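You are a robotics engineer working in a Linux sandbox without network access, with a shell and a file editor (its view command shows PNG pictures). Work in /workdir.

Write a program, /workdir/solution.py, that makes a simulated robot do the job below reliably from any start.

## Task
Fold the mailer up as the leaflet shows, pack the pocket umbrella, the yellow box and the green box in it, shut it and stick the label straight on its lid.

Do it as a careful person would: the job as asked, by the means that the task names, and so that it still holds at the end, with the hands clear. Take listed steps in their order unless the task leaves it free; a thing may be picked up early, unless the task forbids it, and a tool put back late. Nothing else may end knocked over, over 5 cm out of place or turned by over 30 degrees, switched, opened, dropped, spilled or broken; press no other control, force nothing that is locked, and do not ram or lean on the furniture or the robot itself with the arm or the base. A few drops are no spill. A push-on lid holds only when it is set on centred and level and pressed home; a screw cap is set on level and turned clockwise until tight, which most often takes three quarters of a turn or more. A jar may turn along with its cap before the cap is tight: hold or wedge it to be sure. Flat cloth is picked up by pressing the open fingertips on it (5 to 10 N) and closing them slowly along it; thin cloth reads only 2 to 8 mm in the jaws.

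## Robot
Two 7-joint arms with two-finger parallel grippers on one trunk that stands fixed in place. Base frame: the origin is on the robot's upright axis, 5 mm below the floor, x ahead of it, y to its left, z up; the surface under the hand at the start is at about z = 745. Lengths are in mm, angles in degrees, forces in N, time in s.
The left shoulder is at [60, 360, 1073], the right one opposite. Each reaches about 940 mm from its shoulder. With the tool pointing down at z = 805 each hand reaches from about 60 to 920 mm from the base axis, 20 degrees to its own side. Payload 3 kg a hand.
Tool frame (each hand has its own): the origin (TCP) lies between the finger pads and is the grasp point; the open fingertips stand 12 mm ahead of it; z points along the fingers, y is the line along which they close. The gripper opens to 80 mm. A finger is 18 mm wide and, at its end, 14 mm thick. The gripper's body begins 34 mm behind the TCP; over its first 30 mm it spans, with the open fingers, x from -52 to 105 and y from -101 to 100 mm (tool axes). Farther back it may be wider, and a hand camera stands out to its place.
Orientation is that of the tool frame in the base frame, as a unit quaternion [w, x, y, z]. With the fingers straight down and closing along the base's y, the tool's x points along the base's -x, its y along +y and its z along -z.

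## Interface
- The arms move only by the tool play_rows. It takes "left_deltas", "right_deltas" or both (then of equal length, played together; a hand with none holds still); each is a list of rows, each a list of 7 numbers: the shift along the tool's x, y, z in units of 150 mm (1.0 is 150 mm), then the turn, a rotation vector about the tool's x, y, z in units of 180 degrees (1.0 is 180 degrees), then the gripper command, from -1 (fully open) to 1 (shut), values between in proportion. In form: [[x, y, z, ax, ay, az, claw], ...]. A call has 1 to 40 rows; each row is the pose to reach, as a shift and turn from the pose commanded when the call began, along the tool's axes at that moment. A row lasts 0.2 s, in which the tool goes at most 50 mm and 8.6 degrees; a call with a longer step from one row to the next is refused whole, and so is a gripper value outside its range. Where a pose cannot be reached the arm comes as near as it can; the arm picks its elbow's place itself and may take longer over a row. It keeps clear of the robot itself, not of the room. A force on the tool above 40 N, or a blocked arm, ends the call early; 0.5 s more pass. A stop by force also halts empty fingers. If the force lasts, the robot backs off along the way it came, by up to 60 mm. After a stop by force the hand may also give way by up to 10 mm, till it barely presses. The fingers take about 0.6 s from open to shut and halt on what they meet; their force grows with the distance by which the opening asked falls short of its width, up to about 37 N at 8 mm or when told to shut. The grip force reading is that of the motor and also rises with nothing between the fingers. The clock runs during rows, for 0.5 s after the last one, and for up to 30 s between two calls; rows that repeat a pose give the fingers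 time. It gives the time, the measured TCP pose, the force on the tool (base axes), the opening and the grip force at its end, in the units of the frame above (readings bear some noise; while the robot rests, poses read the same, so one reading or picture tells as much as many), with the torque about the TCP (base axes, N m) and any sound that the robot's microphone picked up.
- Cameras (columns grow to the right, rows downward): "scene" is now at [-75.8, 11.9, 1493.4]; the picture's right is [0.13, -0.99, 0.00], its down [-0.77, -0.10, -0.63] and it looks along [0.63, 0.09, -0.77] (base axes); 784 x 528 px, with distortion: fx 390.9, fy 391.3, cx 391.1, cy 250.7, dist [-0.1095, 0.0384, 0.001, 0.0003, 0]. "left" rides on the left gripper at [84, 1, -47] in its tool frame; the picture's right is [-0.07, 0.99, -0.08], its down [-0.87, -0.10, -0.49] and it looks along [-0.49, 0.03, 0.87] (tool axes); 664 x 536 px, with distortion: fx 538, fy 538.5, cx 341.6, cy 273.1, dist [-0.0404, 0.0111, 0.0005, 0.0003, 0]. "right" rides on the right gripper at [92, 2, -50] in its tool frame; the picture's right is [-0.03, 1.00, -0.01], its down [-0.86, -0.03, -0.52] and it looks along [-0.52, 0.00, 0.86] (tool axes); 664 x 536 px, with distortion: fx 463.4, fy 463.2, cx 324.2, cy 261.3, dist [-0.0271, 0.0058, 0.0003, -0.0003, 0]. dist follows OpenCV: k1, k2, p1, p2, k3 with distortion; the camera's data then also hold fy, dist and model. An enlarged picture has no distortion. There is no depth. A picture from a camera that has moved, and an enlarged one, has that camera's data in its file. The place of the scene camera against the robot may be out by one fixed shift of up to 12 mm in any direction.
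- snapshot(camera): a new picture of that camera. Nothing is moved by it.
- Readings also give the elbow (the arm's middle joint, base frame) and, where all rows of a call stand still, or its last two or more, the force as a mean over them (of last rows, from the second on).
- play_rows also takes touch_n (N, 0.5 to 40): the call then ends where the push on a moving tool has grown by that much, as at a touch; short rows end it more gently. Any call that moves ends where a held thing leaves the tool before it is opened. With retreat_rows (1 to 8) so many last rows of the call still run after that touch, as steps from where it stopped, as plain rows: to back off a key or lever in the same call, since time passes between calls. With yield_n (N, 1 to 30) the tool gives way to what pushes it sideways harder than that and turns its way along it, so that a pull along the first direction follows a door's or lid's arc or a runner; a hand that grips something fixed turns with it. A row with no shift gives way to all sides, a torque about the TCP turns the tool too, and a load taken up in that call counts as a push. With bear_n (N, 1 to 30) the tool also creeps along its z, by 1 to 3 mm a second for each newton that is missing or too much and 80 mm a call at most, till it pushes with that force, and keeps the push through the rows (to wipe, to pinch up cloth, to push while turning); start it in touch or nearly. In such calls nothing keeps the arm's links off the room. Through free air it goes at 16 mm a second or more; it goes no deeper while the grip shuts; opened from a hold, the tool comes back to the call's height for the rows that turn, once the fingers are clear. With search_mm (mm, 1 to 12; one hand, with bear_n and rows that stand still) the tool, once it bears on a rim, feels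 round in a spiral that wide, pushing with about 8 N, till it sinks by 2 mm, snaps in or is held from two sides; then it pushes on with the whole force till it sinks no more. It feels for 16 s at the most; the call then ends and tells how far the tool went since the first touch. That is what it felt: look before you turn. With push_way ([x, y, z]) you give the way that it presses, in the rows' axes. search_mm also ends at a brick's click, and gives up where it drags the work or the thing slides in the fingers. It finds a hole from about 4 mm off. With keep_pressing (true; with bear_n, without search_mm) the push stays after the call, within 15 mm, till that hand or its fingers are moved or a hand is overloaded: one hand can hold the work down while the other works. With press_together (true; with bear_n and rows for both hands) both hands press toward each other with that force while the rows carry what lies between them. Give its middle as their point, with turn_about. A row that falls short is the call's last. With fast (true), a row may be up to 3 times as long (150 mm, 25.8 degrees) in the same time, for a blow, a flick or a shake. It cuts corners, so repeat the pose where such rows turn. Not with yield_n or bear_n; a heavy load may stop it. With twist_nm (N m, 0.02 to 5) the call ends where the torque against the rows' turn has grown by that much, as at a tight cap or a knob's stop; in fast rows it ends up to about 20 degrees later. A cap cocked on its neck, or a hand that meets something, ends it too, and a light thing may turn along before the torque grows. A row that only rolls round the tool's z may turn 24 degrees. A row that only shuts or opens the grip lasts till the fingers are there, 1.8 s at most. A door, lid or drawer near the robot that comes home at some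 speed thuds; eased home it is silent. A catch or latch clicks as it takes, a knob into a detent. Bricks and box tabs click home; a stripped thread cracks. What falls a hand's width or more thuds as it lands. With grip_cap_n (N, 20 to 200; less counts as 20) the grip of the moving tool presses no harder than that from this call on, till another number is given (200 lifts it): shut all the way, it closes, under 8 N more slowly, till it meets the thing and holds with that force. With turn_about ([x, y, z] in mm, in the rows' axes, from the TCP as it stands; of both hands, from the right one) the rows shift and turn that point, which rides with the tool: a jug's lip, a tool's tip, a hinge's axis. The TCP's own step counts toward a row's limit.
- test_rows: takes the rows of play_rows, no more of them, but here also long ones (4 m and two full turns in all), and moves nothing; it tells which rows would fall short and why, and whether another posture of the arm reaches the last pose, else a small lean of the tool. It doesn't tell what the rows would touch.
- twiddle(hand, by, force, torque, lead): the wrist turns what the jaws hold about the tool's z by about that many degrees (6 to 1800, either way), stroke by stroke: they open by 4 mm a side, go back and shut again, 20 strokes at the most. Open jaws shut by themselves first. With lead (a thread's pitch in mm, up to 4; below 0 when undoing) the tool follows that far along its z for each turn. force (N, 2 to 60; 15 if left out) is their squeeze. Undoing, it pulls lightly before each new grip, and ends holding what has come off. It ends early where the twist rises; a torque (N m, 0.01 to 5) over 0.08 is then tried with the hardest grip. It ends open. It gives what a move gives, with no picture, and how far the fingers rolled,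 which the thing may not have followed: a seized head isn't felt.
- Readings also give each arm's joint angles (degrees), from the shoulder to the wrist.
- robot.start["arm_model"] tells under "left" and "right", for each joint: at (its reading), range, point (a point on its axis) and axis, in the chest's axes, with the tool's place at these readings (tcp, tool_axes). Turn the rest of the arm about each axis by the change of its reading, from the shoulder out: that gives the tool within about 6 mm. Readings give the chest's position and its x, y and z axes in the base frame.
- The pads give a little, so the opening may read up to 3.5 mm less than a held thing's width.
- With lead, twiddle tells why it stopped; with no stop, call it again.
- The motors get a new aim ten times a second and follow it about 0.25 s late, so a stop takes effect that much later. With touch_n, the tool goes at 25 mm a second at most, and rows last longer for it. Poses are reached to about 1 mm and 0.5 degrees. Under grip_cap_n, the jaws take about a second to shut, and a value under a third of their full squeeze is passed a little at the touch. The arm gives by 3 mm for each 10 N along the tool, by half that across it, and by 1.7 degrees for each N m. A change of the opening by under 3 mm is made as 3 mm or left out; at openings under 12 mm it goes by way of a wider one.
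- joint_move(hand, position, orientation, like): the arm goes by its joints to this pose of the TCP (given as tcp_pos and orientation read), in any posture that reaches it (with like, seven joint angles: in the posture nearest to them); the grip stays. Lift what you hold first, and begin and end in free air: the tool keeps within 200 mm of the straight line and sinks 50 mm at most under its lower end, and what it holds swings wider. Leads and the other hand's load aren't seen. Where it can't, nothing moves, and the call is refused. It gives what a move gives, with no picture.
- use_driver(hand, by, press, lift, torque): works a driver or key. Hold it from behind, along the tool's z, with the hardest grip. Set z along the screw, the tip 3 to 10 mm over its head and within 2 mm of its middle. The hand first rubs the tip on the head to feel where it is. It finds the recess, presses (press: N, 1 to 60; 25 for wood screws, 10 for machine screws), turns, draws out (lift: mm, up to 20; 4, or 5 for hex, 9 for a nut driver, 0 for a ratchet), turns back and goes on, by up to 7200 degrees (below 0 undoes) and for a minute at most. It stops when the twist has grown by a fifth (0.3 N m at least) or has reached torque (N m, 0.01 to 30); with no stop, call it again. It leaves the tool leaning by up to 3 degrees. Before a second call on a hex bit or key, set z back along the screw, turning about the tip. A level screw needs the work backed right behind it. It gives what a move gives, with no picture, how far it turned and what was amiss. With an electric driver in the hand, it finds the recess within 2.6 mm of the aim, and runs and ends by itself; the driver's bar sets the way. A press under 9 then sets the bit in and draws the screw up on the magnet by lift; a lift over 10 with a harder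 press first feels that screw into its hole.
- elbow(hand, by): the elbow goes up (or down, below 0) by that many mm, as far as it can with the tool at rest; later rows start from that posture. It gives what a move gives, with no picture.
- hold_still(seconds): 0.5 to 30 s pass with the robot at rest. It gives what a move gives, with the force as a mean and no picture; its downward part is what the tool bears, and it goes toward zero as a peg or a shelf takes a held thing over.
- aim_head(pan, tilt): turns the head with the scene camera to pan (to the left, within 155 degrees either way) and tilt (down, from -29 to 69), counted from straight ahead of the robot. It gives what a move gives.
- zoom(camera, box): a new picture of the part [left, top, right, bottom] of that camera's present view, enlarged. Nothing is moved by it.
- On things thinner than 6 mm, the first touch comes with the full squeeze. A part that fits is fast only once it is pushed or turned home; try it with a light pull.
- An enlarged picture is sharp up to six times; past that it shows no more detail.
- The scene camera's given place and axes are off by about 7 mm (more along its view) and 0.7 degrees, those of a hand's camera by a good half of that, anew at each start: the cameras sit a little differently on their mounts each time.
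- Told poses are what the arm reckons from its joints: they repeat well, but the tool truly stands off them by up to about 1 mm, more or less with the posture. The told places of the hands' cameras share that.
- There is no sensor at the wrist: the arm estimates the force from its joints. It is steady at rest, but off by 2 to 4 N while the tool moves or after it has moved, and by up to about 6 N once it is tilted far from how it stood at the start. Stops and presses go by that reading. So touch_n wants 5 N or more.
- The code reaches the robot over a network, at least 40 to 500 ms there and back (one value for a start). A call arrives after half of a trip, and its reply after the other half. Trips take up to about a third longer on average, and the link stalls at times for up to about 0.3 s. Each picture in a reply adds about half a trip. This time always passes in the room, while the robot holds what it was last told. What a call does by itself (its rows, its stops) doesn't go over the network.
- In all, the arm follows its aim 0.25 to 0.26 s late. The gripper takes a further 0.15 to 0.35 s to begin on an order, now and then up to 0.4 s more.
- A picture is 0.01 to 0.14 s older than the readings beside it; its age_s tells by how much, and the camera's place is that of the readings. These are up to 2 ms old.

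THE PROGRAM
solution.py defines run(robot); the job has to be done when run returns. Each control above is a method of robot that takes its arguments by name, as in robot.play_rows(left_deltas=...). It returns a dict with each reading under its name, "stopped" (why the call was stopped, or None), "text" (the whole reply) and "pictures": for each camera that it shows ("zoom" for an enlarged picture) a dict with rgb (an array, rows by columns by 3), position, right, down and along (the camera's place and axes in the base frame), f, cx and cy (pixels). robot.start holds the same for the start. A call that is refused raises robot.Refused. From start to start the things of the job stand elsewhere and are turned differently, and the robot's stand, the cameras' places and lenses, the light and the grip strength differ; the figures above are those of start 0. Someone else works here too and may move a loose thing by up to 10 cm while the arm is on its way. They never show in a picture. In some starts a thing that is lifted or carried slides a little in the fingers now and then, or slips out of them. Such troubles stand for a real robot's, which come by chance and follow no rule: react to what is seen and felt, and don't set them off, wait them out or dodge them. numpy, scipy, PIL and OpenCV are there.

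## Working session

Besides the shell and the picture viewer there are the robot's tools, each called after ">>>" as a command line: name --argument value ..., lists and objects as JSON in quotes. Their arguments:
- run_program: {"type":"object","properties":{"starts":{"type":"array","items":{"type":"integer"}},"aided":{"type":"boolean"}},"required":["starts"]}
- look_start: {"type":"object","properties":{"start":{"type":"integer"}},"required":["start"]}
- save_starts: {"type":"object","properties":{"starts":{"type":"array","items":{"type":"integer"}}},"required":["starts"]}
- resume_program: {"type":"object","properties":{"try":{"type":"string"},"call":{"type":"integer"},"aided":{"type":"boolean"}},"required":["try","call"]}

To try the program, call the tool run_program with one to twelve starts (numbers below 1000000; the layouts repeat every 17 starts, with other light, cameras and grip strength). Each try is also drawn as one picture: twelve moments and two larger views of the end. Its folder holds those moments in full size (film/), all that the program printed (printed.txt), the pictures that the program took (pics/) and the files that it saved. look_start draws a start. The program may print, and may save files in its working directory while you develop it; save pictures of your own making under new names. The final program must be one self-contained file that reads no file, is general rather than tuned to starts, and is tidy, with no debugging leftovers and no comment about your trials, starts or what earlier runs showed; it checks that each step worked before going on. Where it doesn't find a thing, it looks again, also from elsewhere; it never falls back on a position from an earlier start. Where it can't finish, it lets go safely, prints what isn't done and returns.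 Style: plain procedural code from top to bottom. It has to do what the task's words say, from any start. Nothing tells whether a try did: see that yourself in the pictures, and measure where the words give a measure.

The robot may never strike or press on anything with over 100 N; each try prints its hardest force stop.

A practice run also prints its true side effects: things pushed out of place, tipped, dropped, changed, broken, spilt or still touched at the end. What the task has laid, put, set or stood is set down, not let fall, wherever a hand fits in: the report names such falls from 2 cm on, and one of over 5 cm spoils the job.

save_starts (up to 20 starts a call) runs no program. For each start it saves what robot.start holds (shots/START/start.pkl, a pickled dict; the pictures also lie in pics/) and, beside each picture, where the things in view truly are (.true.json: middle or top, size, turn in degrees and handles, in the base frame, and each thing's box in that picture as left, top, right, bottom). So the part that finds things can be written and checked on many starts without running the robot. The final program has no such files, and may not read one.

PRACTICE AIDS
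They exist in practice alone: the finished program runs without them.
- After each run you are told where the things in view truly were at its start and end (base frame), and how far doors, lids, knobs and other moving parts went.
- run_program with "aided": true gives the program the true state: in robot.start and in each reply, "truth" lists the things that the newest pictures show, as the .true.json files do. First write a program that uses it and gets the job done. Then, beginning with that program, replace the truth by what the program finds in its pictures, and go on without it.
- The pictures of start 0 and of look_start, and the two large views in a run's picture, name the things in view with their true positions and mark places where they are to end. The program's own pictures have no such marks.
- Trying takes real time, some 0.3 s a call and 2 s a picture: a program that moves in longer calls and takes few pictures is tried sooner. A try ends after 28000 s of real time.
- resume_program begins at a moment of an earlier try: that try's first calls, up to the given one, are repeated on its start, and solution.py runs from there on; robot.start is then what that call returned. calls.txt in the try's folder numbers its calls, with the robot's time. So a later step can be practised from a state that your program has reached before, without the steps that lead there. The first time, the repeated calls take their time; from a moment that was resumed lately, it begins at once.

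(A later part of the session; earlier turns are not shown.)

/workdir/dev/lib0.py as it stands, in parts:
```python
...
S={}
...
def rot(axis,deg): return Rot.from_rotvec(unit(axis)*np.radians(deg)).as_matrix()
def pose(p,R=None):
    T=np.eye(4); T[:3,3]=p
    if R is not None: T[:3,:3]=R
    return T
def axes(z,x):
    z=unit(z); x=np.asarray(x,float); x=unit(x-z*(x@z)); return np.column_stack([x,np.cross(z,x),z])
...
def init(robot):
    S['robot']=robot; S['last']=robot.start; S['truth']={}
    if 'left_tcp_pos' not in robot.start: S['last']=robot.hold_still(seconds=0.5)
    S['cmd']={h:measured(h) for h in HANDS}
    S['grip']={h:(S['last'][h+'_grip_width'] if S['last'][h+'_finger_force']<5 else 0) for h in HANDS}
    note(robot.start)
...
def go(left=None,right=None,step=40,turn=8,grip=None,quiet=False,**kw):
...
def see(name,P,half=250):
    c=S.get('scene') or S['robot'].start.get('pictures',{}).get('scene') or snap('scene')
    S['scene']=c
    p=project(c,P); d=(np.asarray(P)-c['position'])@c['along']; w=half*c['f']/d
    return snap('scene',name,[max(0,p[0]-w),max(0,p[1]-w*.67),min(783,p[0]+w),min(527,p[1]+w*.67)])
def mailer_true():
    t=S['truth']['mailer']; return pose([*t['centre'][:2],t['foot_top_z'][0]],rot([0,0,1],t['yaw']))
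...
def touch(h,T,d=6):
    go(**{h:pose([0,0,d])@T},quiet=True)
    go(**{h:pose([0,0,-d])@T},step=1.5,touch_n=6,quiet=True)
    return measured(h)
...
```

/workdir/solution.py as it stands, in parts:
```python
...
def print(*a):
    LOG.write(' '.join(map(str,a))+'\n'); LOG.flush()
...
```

View /workdir/pics/v.png

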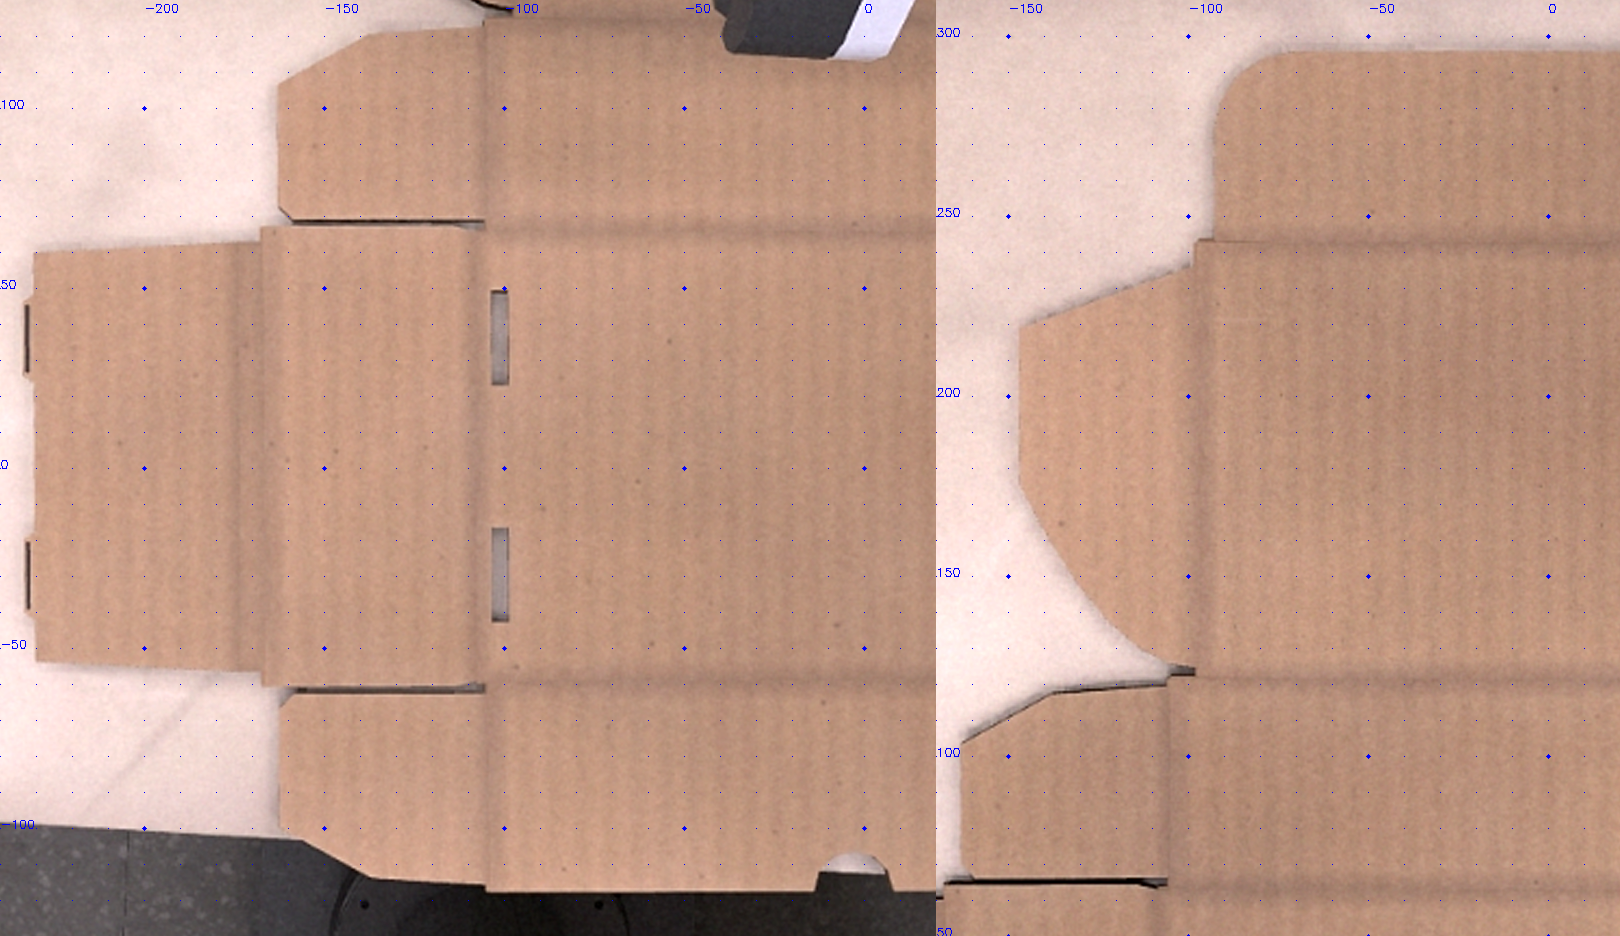

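```bash
cd /workdir; ls; cat dev/lib0.py; ls runs
```

```text
dev
pics
runs
shots
solution.py
start0
import numpy as np, pickle, time
from PIL import Image
from scipy.spatial.transform import Rotation as Rot

HANDS=('left','right')
S={}
LOG=open('log.txt','w')
def print(*a):
    LOG.write(' '.join(map(str,a))+'\n'); LOG.flush()
def unit(v):
    v=np.asarray(v,float); return v/np.linalg.norm(v)
def rot(axis,deg): return Rot.from_rotvec(unit(axis)*np.radians(deg)).as_matrix()
def pose(p,R=None):
    T=np.eye(4); T[:3,3]=p
    if R is not None: T[:3,:3]=R
    return T
def axes(z,x):
    z=unit(z); x=np.asarray(x,float); x=unit(x-z*(x@z)); return np.column_stack([x,np.cross(z,x),z])
def measured(h,r=None):
    r=r or S['last']; q=r[h+'_orientation']
    return pose(r[h+'_tcp_pos'],Rot.from_quat([q[1],q[2],q[3],q[0]]).as_matrix())
def init(robot):
    S['robot']=robot; S['last']=robot.start; S['truth']={}
    if 'left_tcp_pos' not in robot.start: S['last']=robot.hold_still(seconds=0.5)
    S['cmd']={h:measured(h) for h in HANDS}
    S['grip']={h:(S['last'][h+'_grip_width'] if S['last'][h+'_finger_force']<5 else 0) for h in HANDS}
    note(robot.start)
def note(r):
    for t in r.get('truth') or []: S['truth'][t['name']]=t
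def between(A,B,s):
    rv=Rot.from_matrix(A[:3,:3].T@B[:3,:3]).as_rotvec()
    return pose(A[:3,3]*(1-s)+B[:3,3]*s,A[:3,:3]@Rot.from_rotvec(rv*s).as_matrix())
def gap(A,B):
    return np.linalg.norm(A[:3,3]-B[:3,3]),np.degrees(Rot.from_matrix(A[:3,:3].T@B[:3,:3]).magnitude())
def go(left=None,right=None,step=40,turn=8,grip=None,quiet=False,**kw):
    paths={h:([p] if isinstance(p,np.ndarray) else list(p)) for h,p in zip(HANDS,(left,right)) if p is not None}
    n=max(len(p) for p in paths.values())
    if grip is not None:
        for h in paths: S['grip'][h]=grip
    rows={h:[] for h in paths}; prev={h:S['cmd'][h] for h in paths}
    for i in range(n):
        nxt={h:p[min(i,len(p)-1)] for h,p in paths.items()}
        k=max(1,int(np.ceil(max(max(gap(prev[h],nxt[h])[0]/step,gap(prev[h],nxt[h])[1]/turn) for h in paths))))
        for h in paths: rows[h]+=[between(prev[h],nxt[h],(j+1)/k) for j in range(k)]
        prev=nxt
    N=len(next(iter(rows.values())))
    for i in range(0,N,40):
        a={}
        for h in paths:
            inv=np.linalg.inv(S['cmd'][h]); out=[]
            for T in rows[h][i:i+40]:
                D=inv@T
                out.append([*map(float,D[:3,3]/150),*map(float,Rot.from_matrix(D[:3,:3]).as_rotvec()/np.pi),float(1-S['grip'][h]/40)])
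            a[h+'_deltas']=out
        r=S['robot'].play_rows(**a,**kw); S['last']=r; note(r)
        for h in paths:
            S['cmd'][h]=measured(h) if (r['stopped'] or 'bear_n' in kw or 'yield_n' in kw) else rows[h][i:i+40][-1]
        for h in paths:
            if gap(measured(h),S['cmd'][h])[0]>3+0.4*np.linalg.norm(r[h+'_wrist_force']): print('  RESYNC',h,gap(measured(h),S['cmd'][h]),r['text'].split('\n')[-1][:200]); S['cmd'][h]=measured(h)
        if not quiet:
            extra=[l for l in r['text'].split('\n') if not l.startswith(('time_s','left','right','chest','head','stop'))]
            print('  t',r['time_s'],*[f"{h[0]} {r[h+'_tcp_pos']} err {np.round(gap(measured(h),rows[h][i:i+40][-1]),1)} F {r[h+'_wrist_force']} g {r[h+'_grip_width']}" for h in paths],(r['stopped'] or '')[:90],extra or '')
        if r['stopped']: break
    return r
def jmove(h,T,like=None):
    q=Rot.from_matrix(T[:3,:3]).as_quat()
    kw={} if like is None else {'like':list(map(float,like))}
    r=S['robot'].joint_move(hand=h,position=list(map(float,T[:3,3])),orientation=[float(q[3]),*map(float,q[:3])],**kw)
    S['last']=r; S['cmd'][h]=measured(h); print('  jm',h,np.round(gap(T,measured(h)),1),r[h+'_joint angles'],r['stopped']); return r
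def project(c,P):
    P=np.asarray(P,float)-c['position']; z=P@c['along']; x=P@c['right']/z; y=P@c['down']/z
    if c.get('dist') is not None:
        k1,k2,p1,p2,k3=c['dist']; r2=x*x+y*y; g=1+r2*(k1+r2*(k2+r2*k3))
        x,y=x*g+2*p1*x*y+p2*(r2+2*x*x),y*g+p1*(r2+2*y*y)+2*p2*x*y
    return np.stack([c['cx']+c['f']*x,c['cy']+c.get('fy',c['f'])*y],-1)
def snap(cam,name=None,box=None):
    r=S['robot'].snapshot(camera=cam) if box is None else S['robot'].zoom(camera=cam,box=[int(b) for b in box])
    c=list(r['pictures'].values())[0]; note(r)
    print('  pic',name,{t['name'][7:]:t['now'] for t in r.get('truth') or [] if 'now' in t and abs(t['now'])>0.5},[(t['centre'],t['yaw'],t['tilt']) for t in r.get('truth') or [] if t['name']=='mailer'])
    if name:
        Image.fromarray(c['rgb']).save(name+'.png'); pickle.dump((c,S['last'],r.get('truth')),open(name+'.pkl','wb'))
    return c
def see(name,P,half=250):
    c=S.get('scene') or S['robot'].start.get('pictures',{}).get('scene') or snap('scene')
    S['scene']=c
    p=project(c,P); d=(np.asarray(P)-c['position'])@c['along']; w=half*c['f']/d
    return snap('scene',name,[max(0,p[0]-w),max(0,p[1]-w*.67),min(783,p[0]+w),min(527,p[1]+w*.67)])
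def mailer_true():
    t=S['truth']['mailer']; return pose([*t['centre'][:2],t['foot_top_z'][0]],rot([0,0,1],t['yaw']))
DOWN=axes([0,0,-1],[-1,0,0])
def ang(n): return S['truth']['mailer '+n]['now']
def touch(h,T,d=6):
    go(**{h:pose([0,0,d])@T},quiet=True)
    go(**{h:pose([0,0,-d])@T},step=1.5,touch_n=6,quiet=True)
    return measured(h)
def press(h,mm): go(**{h:pose([0,0,-mm])@S['cmd'][h]},step=2)
002_start0
003_start14
004_start14
005_start14
006_start14
007_start14
008_start14
009_start14
010_start14
011_start14
012_start15
013_start15
014_start15
015_start15
016_start15
017_start14
```

View /workdir/start0/pics/000_scene.png

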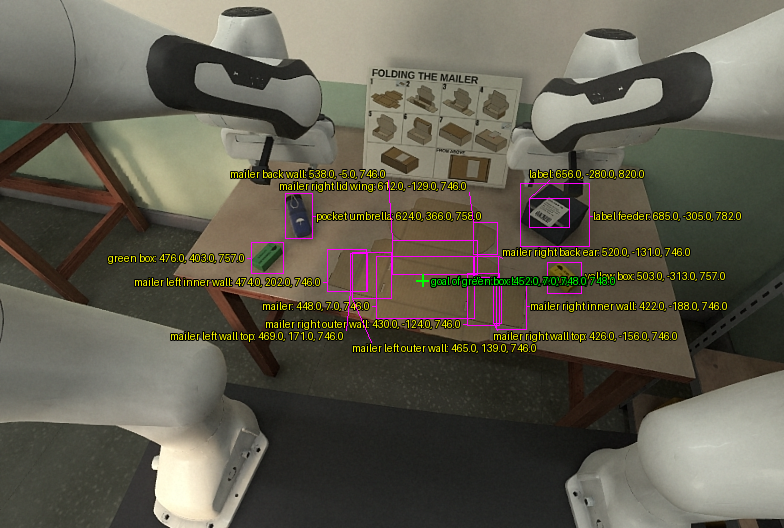

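```bash
cd /workdir; ls pics dev runs/002_start0 runs/002_start0/pics | head -80; cat dev/e6.py; cat shots/0/pics/000_scene.true.json | head -c 5000
```

```text
dev:
e1.py
e2.py
e3.py
e4.py
e5.py
e6.py
lg
lib0.py
log.txt
mont.py
rect.py

pics:
m0.png
m1.png
m2.png
v.png

runs/002_start0:
calls.txt
film
film.png
pics
printed.txt
solution.py
z0.png
z1.png
z2.png
z3.png
z4.png
z5.png
z6.png
z7.png
z8.png

runs/002_start0/pics:
000_left.json
000_left.png
000_right.json
000_right.png
000_scene.json
000_scene.png
001_zoom.json
001_zoom.png
002_zoom.json
002_zoom.png
003_zoom.json
003_zoom.png
004_zoom.json
004_zoom.png
005_zoom.json
005_zoom.png
006_zoom.json
006_zoom.png
007_zoom.json
007_zoom.png
008_zoom.json
008_zoom.png
010_zoom.json
010_zoom.png
def run(robot):
    init(robot)
    M=mailer_true(); zt=M[2,3]
    c=robot.start['pictures']['left']; T=measured('left'); C=np.linalg.inv(T)@pose(c['position'],np.column_stack([c['right'],c['down'],c['along']]))
    C[:3,:3]=Rot.from_matrix(C[:3,:3]).as_matrix()
    go(right=pose([500,-450,1000],DOWN))
    for i,(u,v,w) in enumerate([(0,80,480),(-120,-20,260),(-80,190,260)]):
        go(left=M@pose([u,v,w],axes([0,0,-1],[-1,0,0]))@np.linalg.inv(C)); snap('left',f'a{i}')
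{"time_s": 0.0, "things": [{"name": "mailer", "centre": [448.0, 7.0, 746.0], "size": [206.0, 123.0, 3.0], "yaw": -98.0, "tilt": 0, "foot_top_z": [745.0, 748.0], "box": [376, 256, 474, 318]}, {"name": "pocket umbrella", "centre": [624.0, 366.0, 758.0], "size": [147.0, 49.0, 26.0], "yaw": 28.0, "tilt": 0, "foot_top_z": [745.0, 771.0], "box": [285, 193, 312, 238]}, {"name": "mailer inside", "top": [452.0, 7.0, 748.0], "size": [162.0, 96.0], "yaw": -98.0}, {"name": "yellow box", "centre": [503.0, -313.0, 757.0], "size": [65.0, 37.0, 23.0], "yaw": -140.0, "tilt": 0, "foot_top_z": [745.0, 768.0], "box": [547, 262, 581, 293]}, {"name": "green box", "centre": [476.0, 403.0, 757.0], "size": [71.0, 37.0, 24.0], "yaw": 157.0, "tilt": 0, "foot_top_z": [745.0, 769.0], "box": [251, 242, 283, 273]}, {"name": "label", "centre": [656.0, -280.0, 820.0], "size": [60.0, 90.0, 0.0], "yaw": -130.0, "tilt": 0, "foot_top_z": [819.0, 821.0], "box": [529, 198, 569, 227]}, {"name": "mailer right back ear", "centre": [520.0, -131.0, 746.0], "handles": [[513.0, -152.0, 746.0]], "moves": "turns", "axis": [-0.99, 0.13, 0.0], "pivot": [525.0, -104.0, 746.0], "now": 0.0, "shut_open": [90.0, 0.0], "box": [473, 256, 498, 277]}, {"name": "label feeder", "centre": [685.0, -305.0, 782.0], "size": [120.0, 118.0, 75.0], "yaw": -130.0, "tilt": 0, "foot_top_z": [745.0, 820.0], "box": [520, 183, 589, 246]}, {"name": "mailer right lid wing", "centre": [612.0, -129.0, 746.0], "handles": [[623.0, -150.0, 746.0]], "moves": "turns", "axis": [-0.99, 0.13, 0.0], "pivot": [612.0, -107.0, 746.0], "now": 0.0, "shut_open": [90.0, 0.0], "box": [473, 222, 497, 254]}, {"name": "mailer right inner wall", "centre": [422.0, -188.0, 746.0], "handles": [[419.0, -208.0, 746.0]], "moves": "turns", "axis": [-0.99, 0.13, 0.0], "pivot":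 [426.0, -159.0, 746.0], "now": 0.0, "shut_open": [90.0, 0.0], "box": [496, 281, 526, 329]}, {"name": "mailer right wall top", "centre": [426.0, -156.0, 746.0], "moves": "turns", "axis": [-0.99, 0.13, 0.0], "pivot": [427.0, -153.0, 746.0], "now": 0.0, "shut_open": [90.0, 0.0], "box": [493, 280, 501, 323]}, {"name": "mailer right outer wall", "centre": [430.0, -124.0, 746.0], "moves": "turns", "axis": [-0.99, 0.13, 0.0], "pivot": [434.0, -95.0, 746.0], "now": 0.0, "shut_open": [90.0, 0.0], "box": [467, 273, 499, 325]}, {"name": "mailer left inner wall", "centre": [474.0, 202.0, 746.0], "handles": [[476.0, 223.0, 746.0]], "moves": "turns", "axis": [0.99, -0.13, 0.0], "pivot": [470.0, 174.0, 746.0], "now": 0.0, "shut_open": [90.0, 0.0], "box": [327, 249, 366, 291]}, {"name": "mailer left wall top", "centre": [469.0, 171.0, 746.0], "moves": "turns", "axis": [0.99, -0.13, 0.0], "pivot": [469.0, 167.0, 746.0], "now": 0.0, "shut_open": [90.0, 0.0], "box": [350, 253, 367, 291]}, {"name": "mailer left outer wall", "centre": [465.0, 139.0, 746.0], "moves": "turns", "axis": [0.99, -0.13, 0.0], "pivot": [461.0, 110.0, 746.0], "now": 0.0, "shut_open": [90.0, 0.0], "box": [352, 252, 391, 298]}, {"name": "mailer back wall", "centre": [538.0, -5.0, 746.0], "moves": "turns", "axis": [-0.13, -0.99, 0.0], "pivot": [509.0, -1.0, 746.0], "now": -0.0, "shut_open": [90.0, 0.0], "box": [392, 240, 477, 274]}]}
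```

```bash
cd /workdir; python3 -c "
from PIL import Image
for i in range(9):
    im=Image.open(f'runs/002_start0/z{i}.png'); print(i,im.size)
"; cat runs/002_start0/solution.py; cat dev/mont.py dev/lg; cd dev; ./mont.py -r 002 -c 2 -w 780 'z[1-4].png'
```

```text
0 (784, 527)
1 (784, 527)
2 (784, 527)
3 (784, 527)
4 (784, 527)
5 (784, 527)
6 (784, 527)
7 (784, 527)
8 (784, 527)
import numpy as np, pickle
from PIL import Image
def run(robot):
    s=robot.start
    print({k:v for k,v in s.items() if k not in('pictures',)})
    for i,b in enumerate([[355,55,530,195],[362,70,442,120],[436,75,520,125],[360,105,440,150],[436,110,520,155],[360,140,440,185],[430,140,515,190],[320,190,540,345],[510,175,600,255]]):
        r=robot.zoom(camera='scene',box=b)
        print(r.keys(), r['text'])
        Image.fromarray(r['pictures']['zoom']['rgb']).save(f'z{i}.png')
#!/usr/bin/env python3
import sys,glob,os
from PIL import Image,ImageDraw
import numpy as np
# usage: mont.py [-r run] [-c cols] [-w width] names...
a=sys.argv[1:]; run=sorted(glob.glob('/workdir/runs/*'),key=os.path.getmtime)[-1]; cols=3; w=520
while a and a[0][0]=='-':
    if a[0]=='-r': run=sorted(glob.glob('/workdir/runs/'+a[1]+'*'))[0]
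    if a[0]=='-c': cols=int(a[1])
    if a[0]=='-w': w=int(a[1])
    a=a[2:]
fs=[f for n in a for f in sorted(glob.glob(n if n.startswith('/') else f'{run}/{n}.png'))]
ims=[Image.open(f).convert('RGB') for f in fs]; ims=[i.resize((w,int(i.height*w/i.width)),Image.LANCZOS) for i in ims]
h=max(i.height for i in ims); cols=min(cols,len(ims)); W=Image.new('RGB',(w*cols,h*((len(ims)+cols-1)//cols)))
for k,(i,f) in enumerate(zip(ims,fs)):
    x=np.asarray(i).astype(float); x=255*np.clip(x/np.percentile(x,99.5),0,1)**0.8; i=Image.fromarray(x.astype('uint8'))
    ImageDraw.Draw(i).text((4,4),os.path.basename(f)[:-4],fill=(255,255,0)); W.paste(i,(w*(k%cols),h*(k//cols)))
W.save('/workdir/pics/v.png'); print(run,len(fs))
#!/bin/bash
d=$(ls -dt /workdir/runs/* | head -1); [ -n "$1" ] && d=$(ls -d /workdir/runs/$1*); echo $d; cut -c1-260 $d/log.txtTraceback (most recent call last):
  File "/workdir/dev/./mont.py", line 14, in <module>
    h=max(i.height for i in ims); cols=min(cols,len(ims)); W=Image.new('RGB',(w*cols,h*((len(ims)+cols-1)//cols)))
ValueError: max() iterable argument is empty
```

View /workdir/pics/v.png

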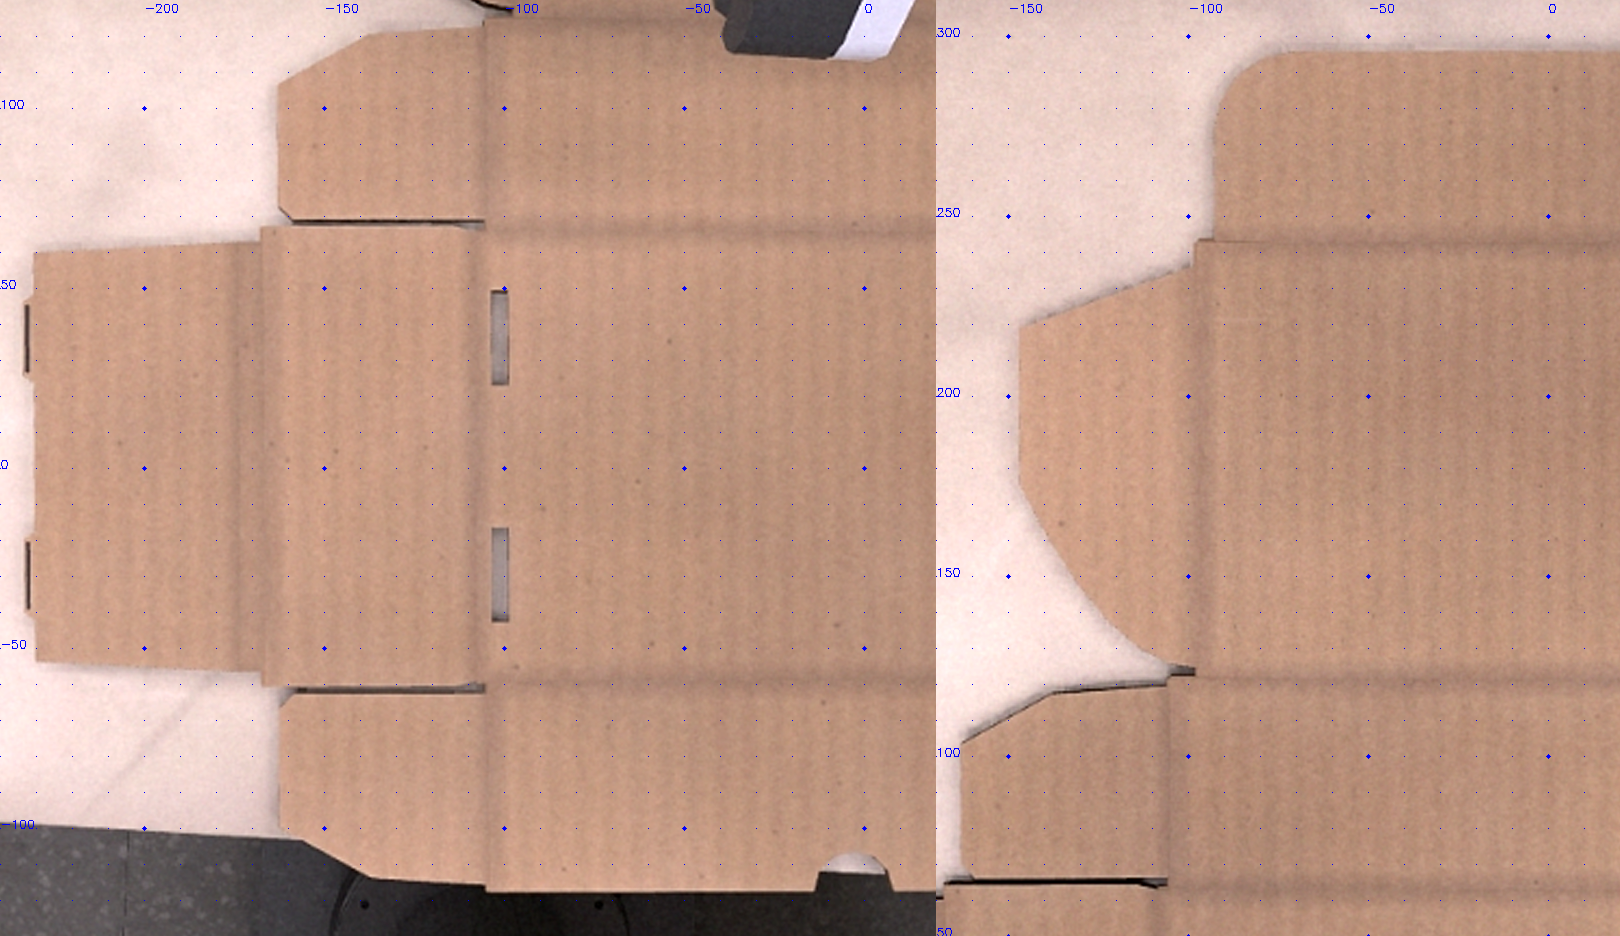

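```bash
cd /workdir/dev; ./mont.py -r 002 -c 2 -w 780 'z[1-6]'
```

```text
/workdir/runs/002_start0 6
```

View /workdir/pics/v.png

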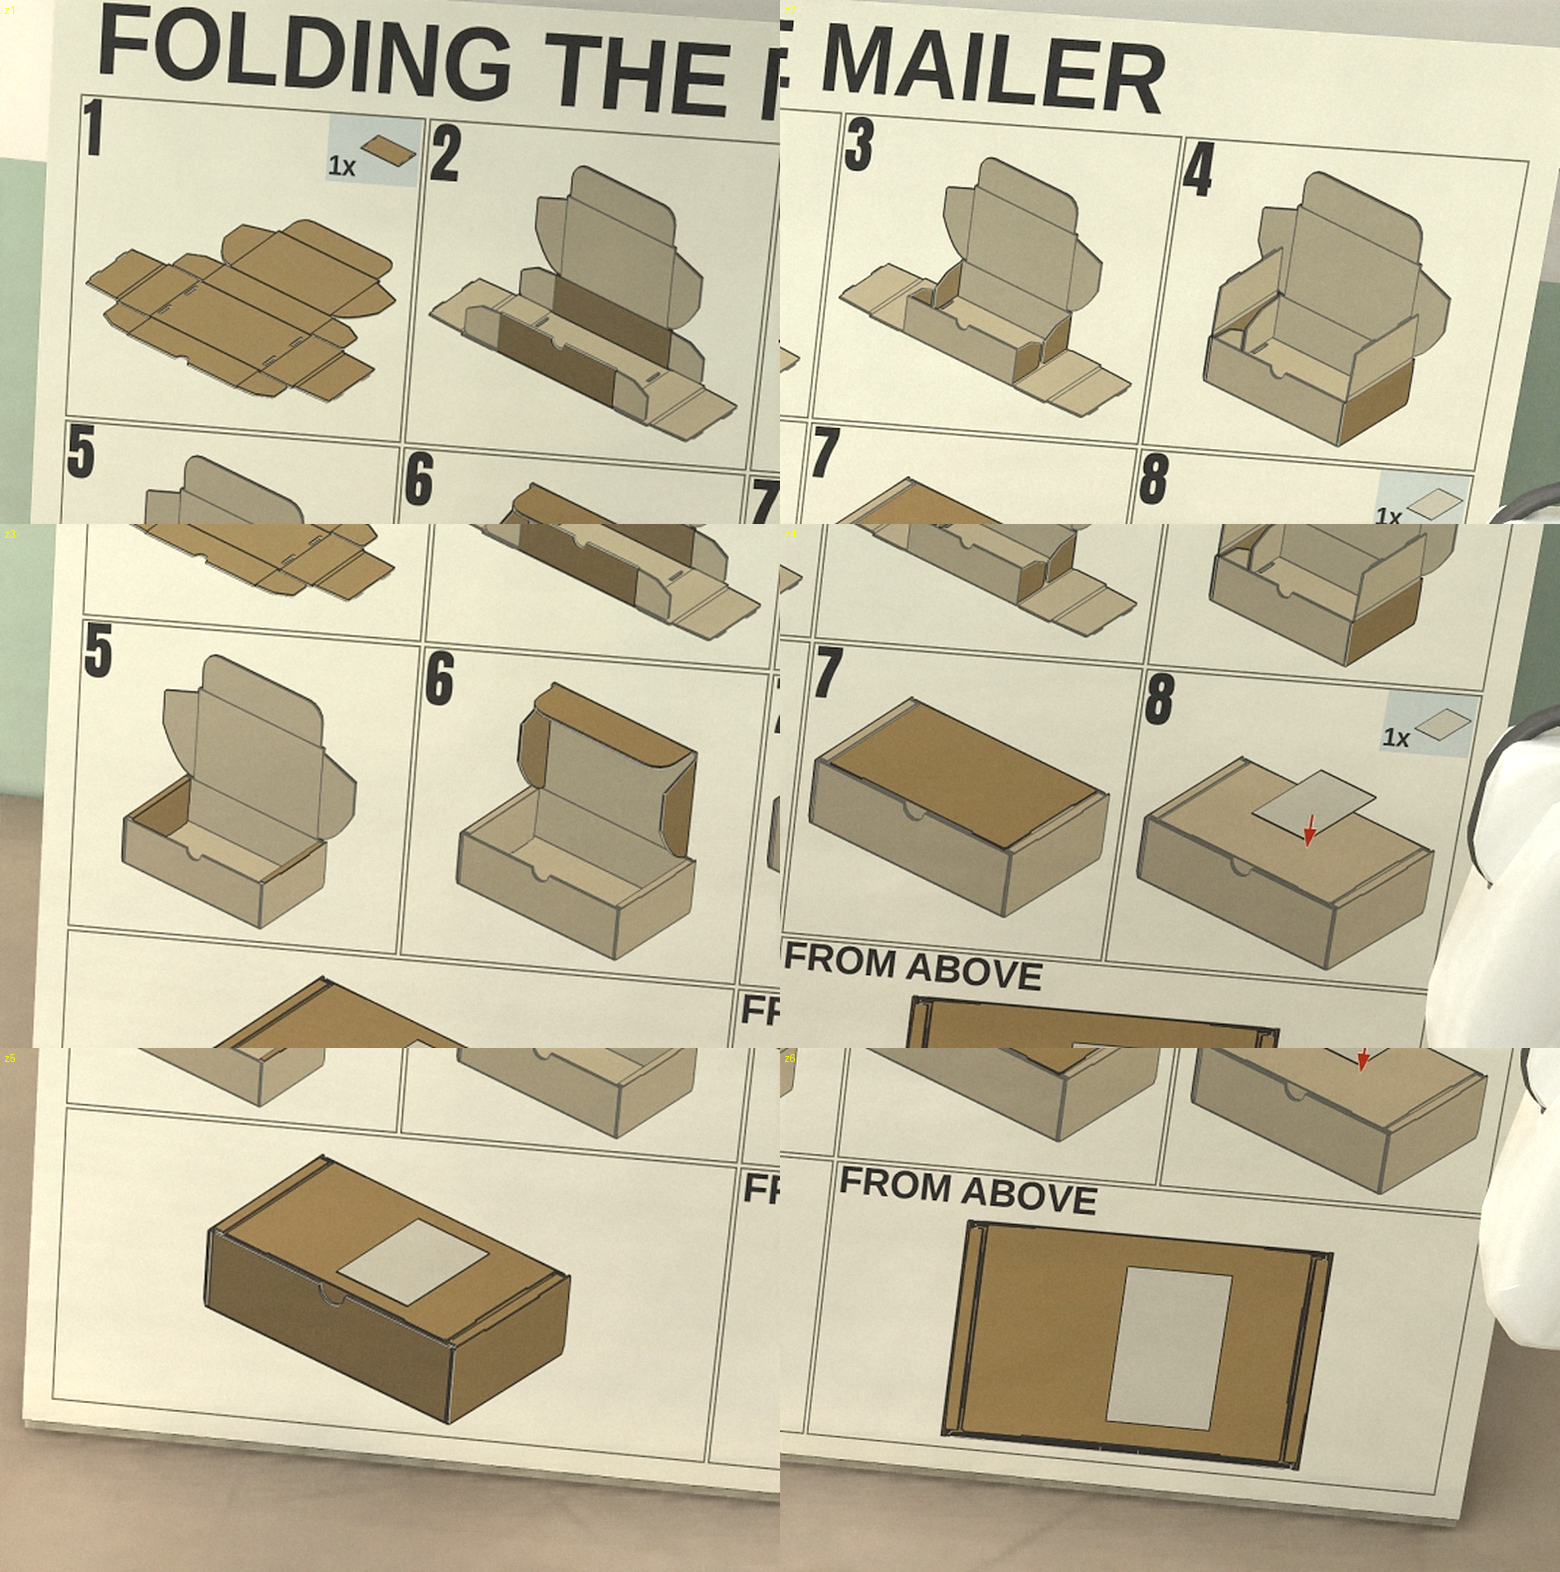

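```bash
cd /workdir; cat > dev/e7.py <<'EOF'
def tip(R,p,y,x=0,z=12):
    return pose(np.asarray(p,float)-R@[x,y,z],R)
def run(robot):
    init(robot)
    M=mailer_true(); zt=M[2,3]
    # holder: right hand, open fingers along u, on the lid, leaning back
    RH=rot([1,0,0],-20)@axes([0,0,-1],[0,-1,0])
    RH=axes([0,0,-1],[0,-1,0])
    RH=rot([0,1,0],35)@axes([0,0,-1],[-1,0,0])
    go(right=M@pose([70,20,60],RH),grip=80,quiet=True)
    T=touch('right',M@pose([70,20,17.4],RH)); print('card top',T[2,3]-14.4-zt)
    go(right=M@pose([70,20,30],RH),quiet=True)
    # scooper: left, closing along v, camera to the left
    RL=axes([0,0,-1],[-1,0,0])
    go(left=M@pose([-40,0,60],RL),grip=30,quiet=True)
    T=touch('left',M@pose([-40,0,14.7],RL)); w0=T[2,3]-11.7-3-zt+1.0; print('table',w0)
    M=M@pose([0,0,w0])
    go(left=M@pose([-40,0,30],RL),quiet=True)
    go(right=M@pose([70,20,18],RH),step=4,quiet=True)
    go(right=[S['cmd']['right']]*8,bear_n=22,keep_pressing=True)
    R=rot([1,0,0],5)@RL
    def at(r,a,drop=0): return M@tip(R,[-40,-61.6-r*np.cos(np.radians(a)),1.5+r*np.sin(np.radians(a))-drop],-15)
    go(left=at(68,0,-20),quiet=True); go(left=at(66,0,0.3),step=4); go(left=at(58.5,0,0.3),step=2)
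    see('a0',M[:3,3],200)
    for a,r,d in [(5,58,.3),(10,57.5,.3),(20,57,.3),(35,56,.3),(50,56,2),(70,57,8),(90,58,12)]:
        go(left=at(r,a,d),step=4); see('b%03d'%a,M[:3,3],200)
    for a in (110,130,145,160,170):
        go(left=at(46,a),step=4); see('b%03d'%a,M[:3,3],200)
    go(left=[at(46,a) for a in (150,130,110,90,70)]+[at(80,60)],step=8); see('c',M[:3,3],200)
EOF
cat dev/lib0.py dev/e7.py > solution.py
```

```text
(no output)
```

>>> run_program --starts '[0]' --aided true

```text
start 0: the program ran to its end; ended at 57 s after 40 calls; force stops 0; side effects: um box is still touched; um box back is still touched; picture: runs/018_start0/film.png
truly, at the start (base frame, mm): mailer middle [448.0, 7.0, 746.0], turned -98.0 degrees; pocket umbrella middle [624.0, 366.0, 758.0], turned 28.0 degrees; mailer inside top [452.0, 7.0, 748.0], turned -98.0 degrees; yellow box middle [503.0, -313.0, 757.0], turned -140.0 degrees; green box middle [476.0, 403.0, 757.0], turned 157.0 degrees; label middle [656.0, -280.0, 820.0], turned -130.0 degrees; mailer right back ear middle [520.0, -131.0, 746.0], turned to 0.0 degrees (shut 90.0, open 0.0); label feeder middle [685.0, -305.0, 782.0], turned -130.0 degrees; mailer right lid wing middle [612.0, -129.0, 746.0], turned to 0.0 degrees (shut 90.0, open 0.0); mailer right inner wall middle [422.0, -188.0, 746.0], turned to 0.0 degrees (shut 90.0, open 0.0); mailer right wall top middle [426.0, -156.0, 746.0], turned to 0.0 degrees (shut 90.0, open 0.0); mailer right outer wall middle [430.0, -124.0, 746.0], turned to 0.0 degrees (shut 90.0, open 0.0); mailer left inner wall middle [474.0, 202.0, 746.0], turned to 0.0 degrees (shut 90.0, open 0.0); mailer left wall top middle [469.0, 171.0, 746.0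], turned to 0.0 degrees (shut 90.0, open 0.0); mailer left outer wall middle [465.0, 139.0, 746.0], turned to 0.0 degrees (shut 90.0, open 0.0); mailer back wall middle [538.0, -5.0, 746.0], turned to -0.0 degrees (shut 90.0, open 0.0)
truly, at the end (base frame, mm): mailer middle [449.0, 9.0, 746.0], turned -98.0 degrees; pocket umbrella middle [624.0, 366.0, 758.0], turned 28.0 degrees; mailer inside top [453.0, 9.0, 748.0], turned -98.0 degrees; yellow box middle [503.0, -313.0, 757.0], turned -140.0 degrees; green box middle [476.0, 403.0, 757.0], turned 157.0 degrees; label middle [656.0, -280.0, 820.0], turned -130.0 degrees; mailer right outer wall middle [431.0, -122.0, 747.0], turned to 0.0 degrees (shut 90.0, open 0.0); mailer front wall middle [359.0, 21.0, 747.0], turned to 0.0 degrees (shut 90.0, open 0.0); mailer right wall top middle [427.0, -154.0, 747.0], turned to -0.0 degrees (shut 90.0, open 0.0); mailer back wall middle [539.0, -3.0, 746.0], turned to 0.0 degrees (shut 90.0, open 0.0); mailer left front ear middle [377.0, 147.0, 747.0], turned to 0.0 degrees (shut 90.0, open 0.0); mailer right front ear middle [344.0, -105.0, 747.0], turned to 0.0 degrees (shut 90.0, open 0.0); mailer right inner wall middle [423.0, -186.0, 747.0], turned to -0.0 degrees (shut 90.0, open 0.0); mailer left outer wall middle [466.0, 140.0, 746.0], turned to -0.0 degrees (shut 90.0, open 0.0); mailer lid middle [627.0, -14.0, 746.0], turned to 0.0 degrees (shut 90.0, open 0.0); mailer left wall top middle [471.0, 173.0, 747.0], turned to -0.0 degrees (shut 90.0, open 0.0)
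truly, parts that move: mailer right back ear turns from 90 (shut) to 0 (open) degrees: 0 at the start, 0 to 0 on the way, 0 at the end; mailer right lid wing turns from 90 (shut) to 0 (open) degrees: 0 at the start, 0 to 0 on the way, 0 at the end; mailer right inner wall turns from 90 (shut) to 0 (open) degrees: 0 at the start, 0 to 0 on the way, -0 at the end; mailer right wall top turns from 90 (shut) to 0 (open) degrees: 0 at the start, 0 to 0 on the way, -0 at the end; mailer right outer wall turns from 90 (shut) to 0 (open) degrees: 0 at the start, 0 to 0 on the way, 0 at the end; mailer left inner wall turns from 90 (shut) to 0 (open) degrees: 0 at the start, 0 to 0 on the way, 0 at the end; mailer left wall top turns from 90 (shut) to 0 (open) degrees: 0 at the start, 0 to 0 on the way, -0 at the end; mailer left outer wall turns from 90 (shut) to 0 (open) degrees: 0 at the start, 0 to 0 on the way, -0 at the end
```

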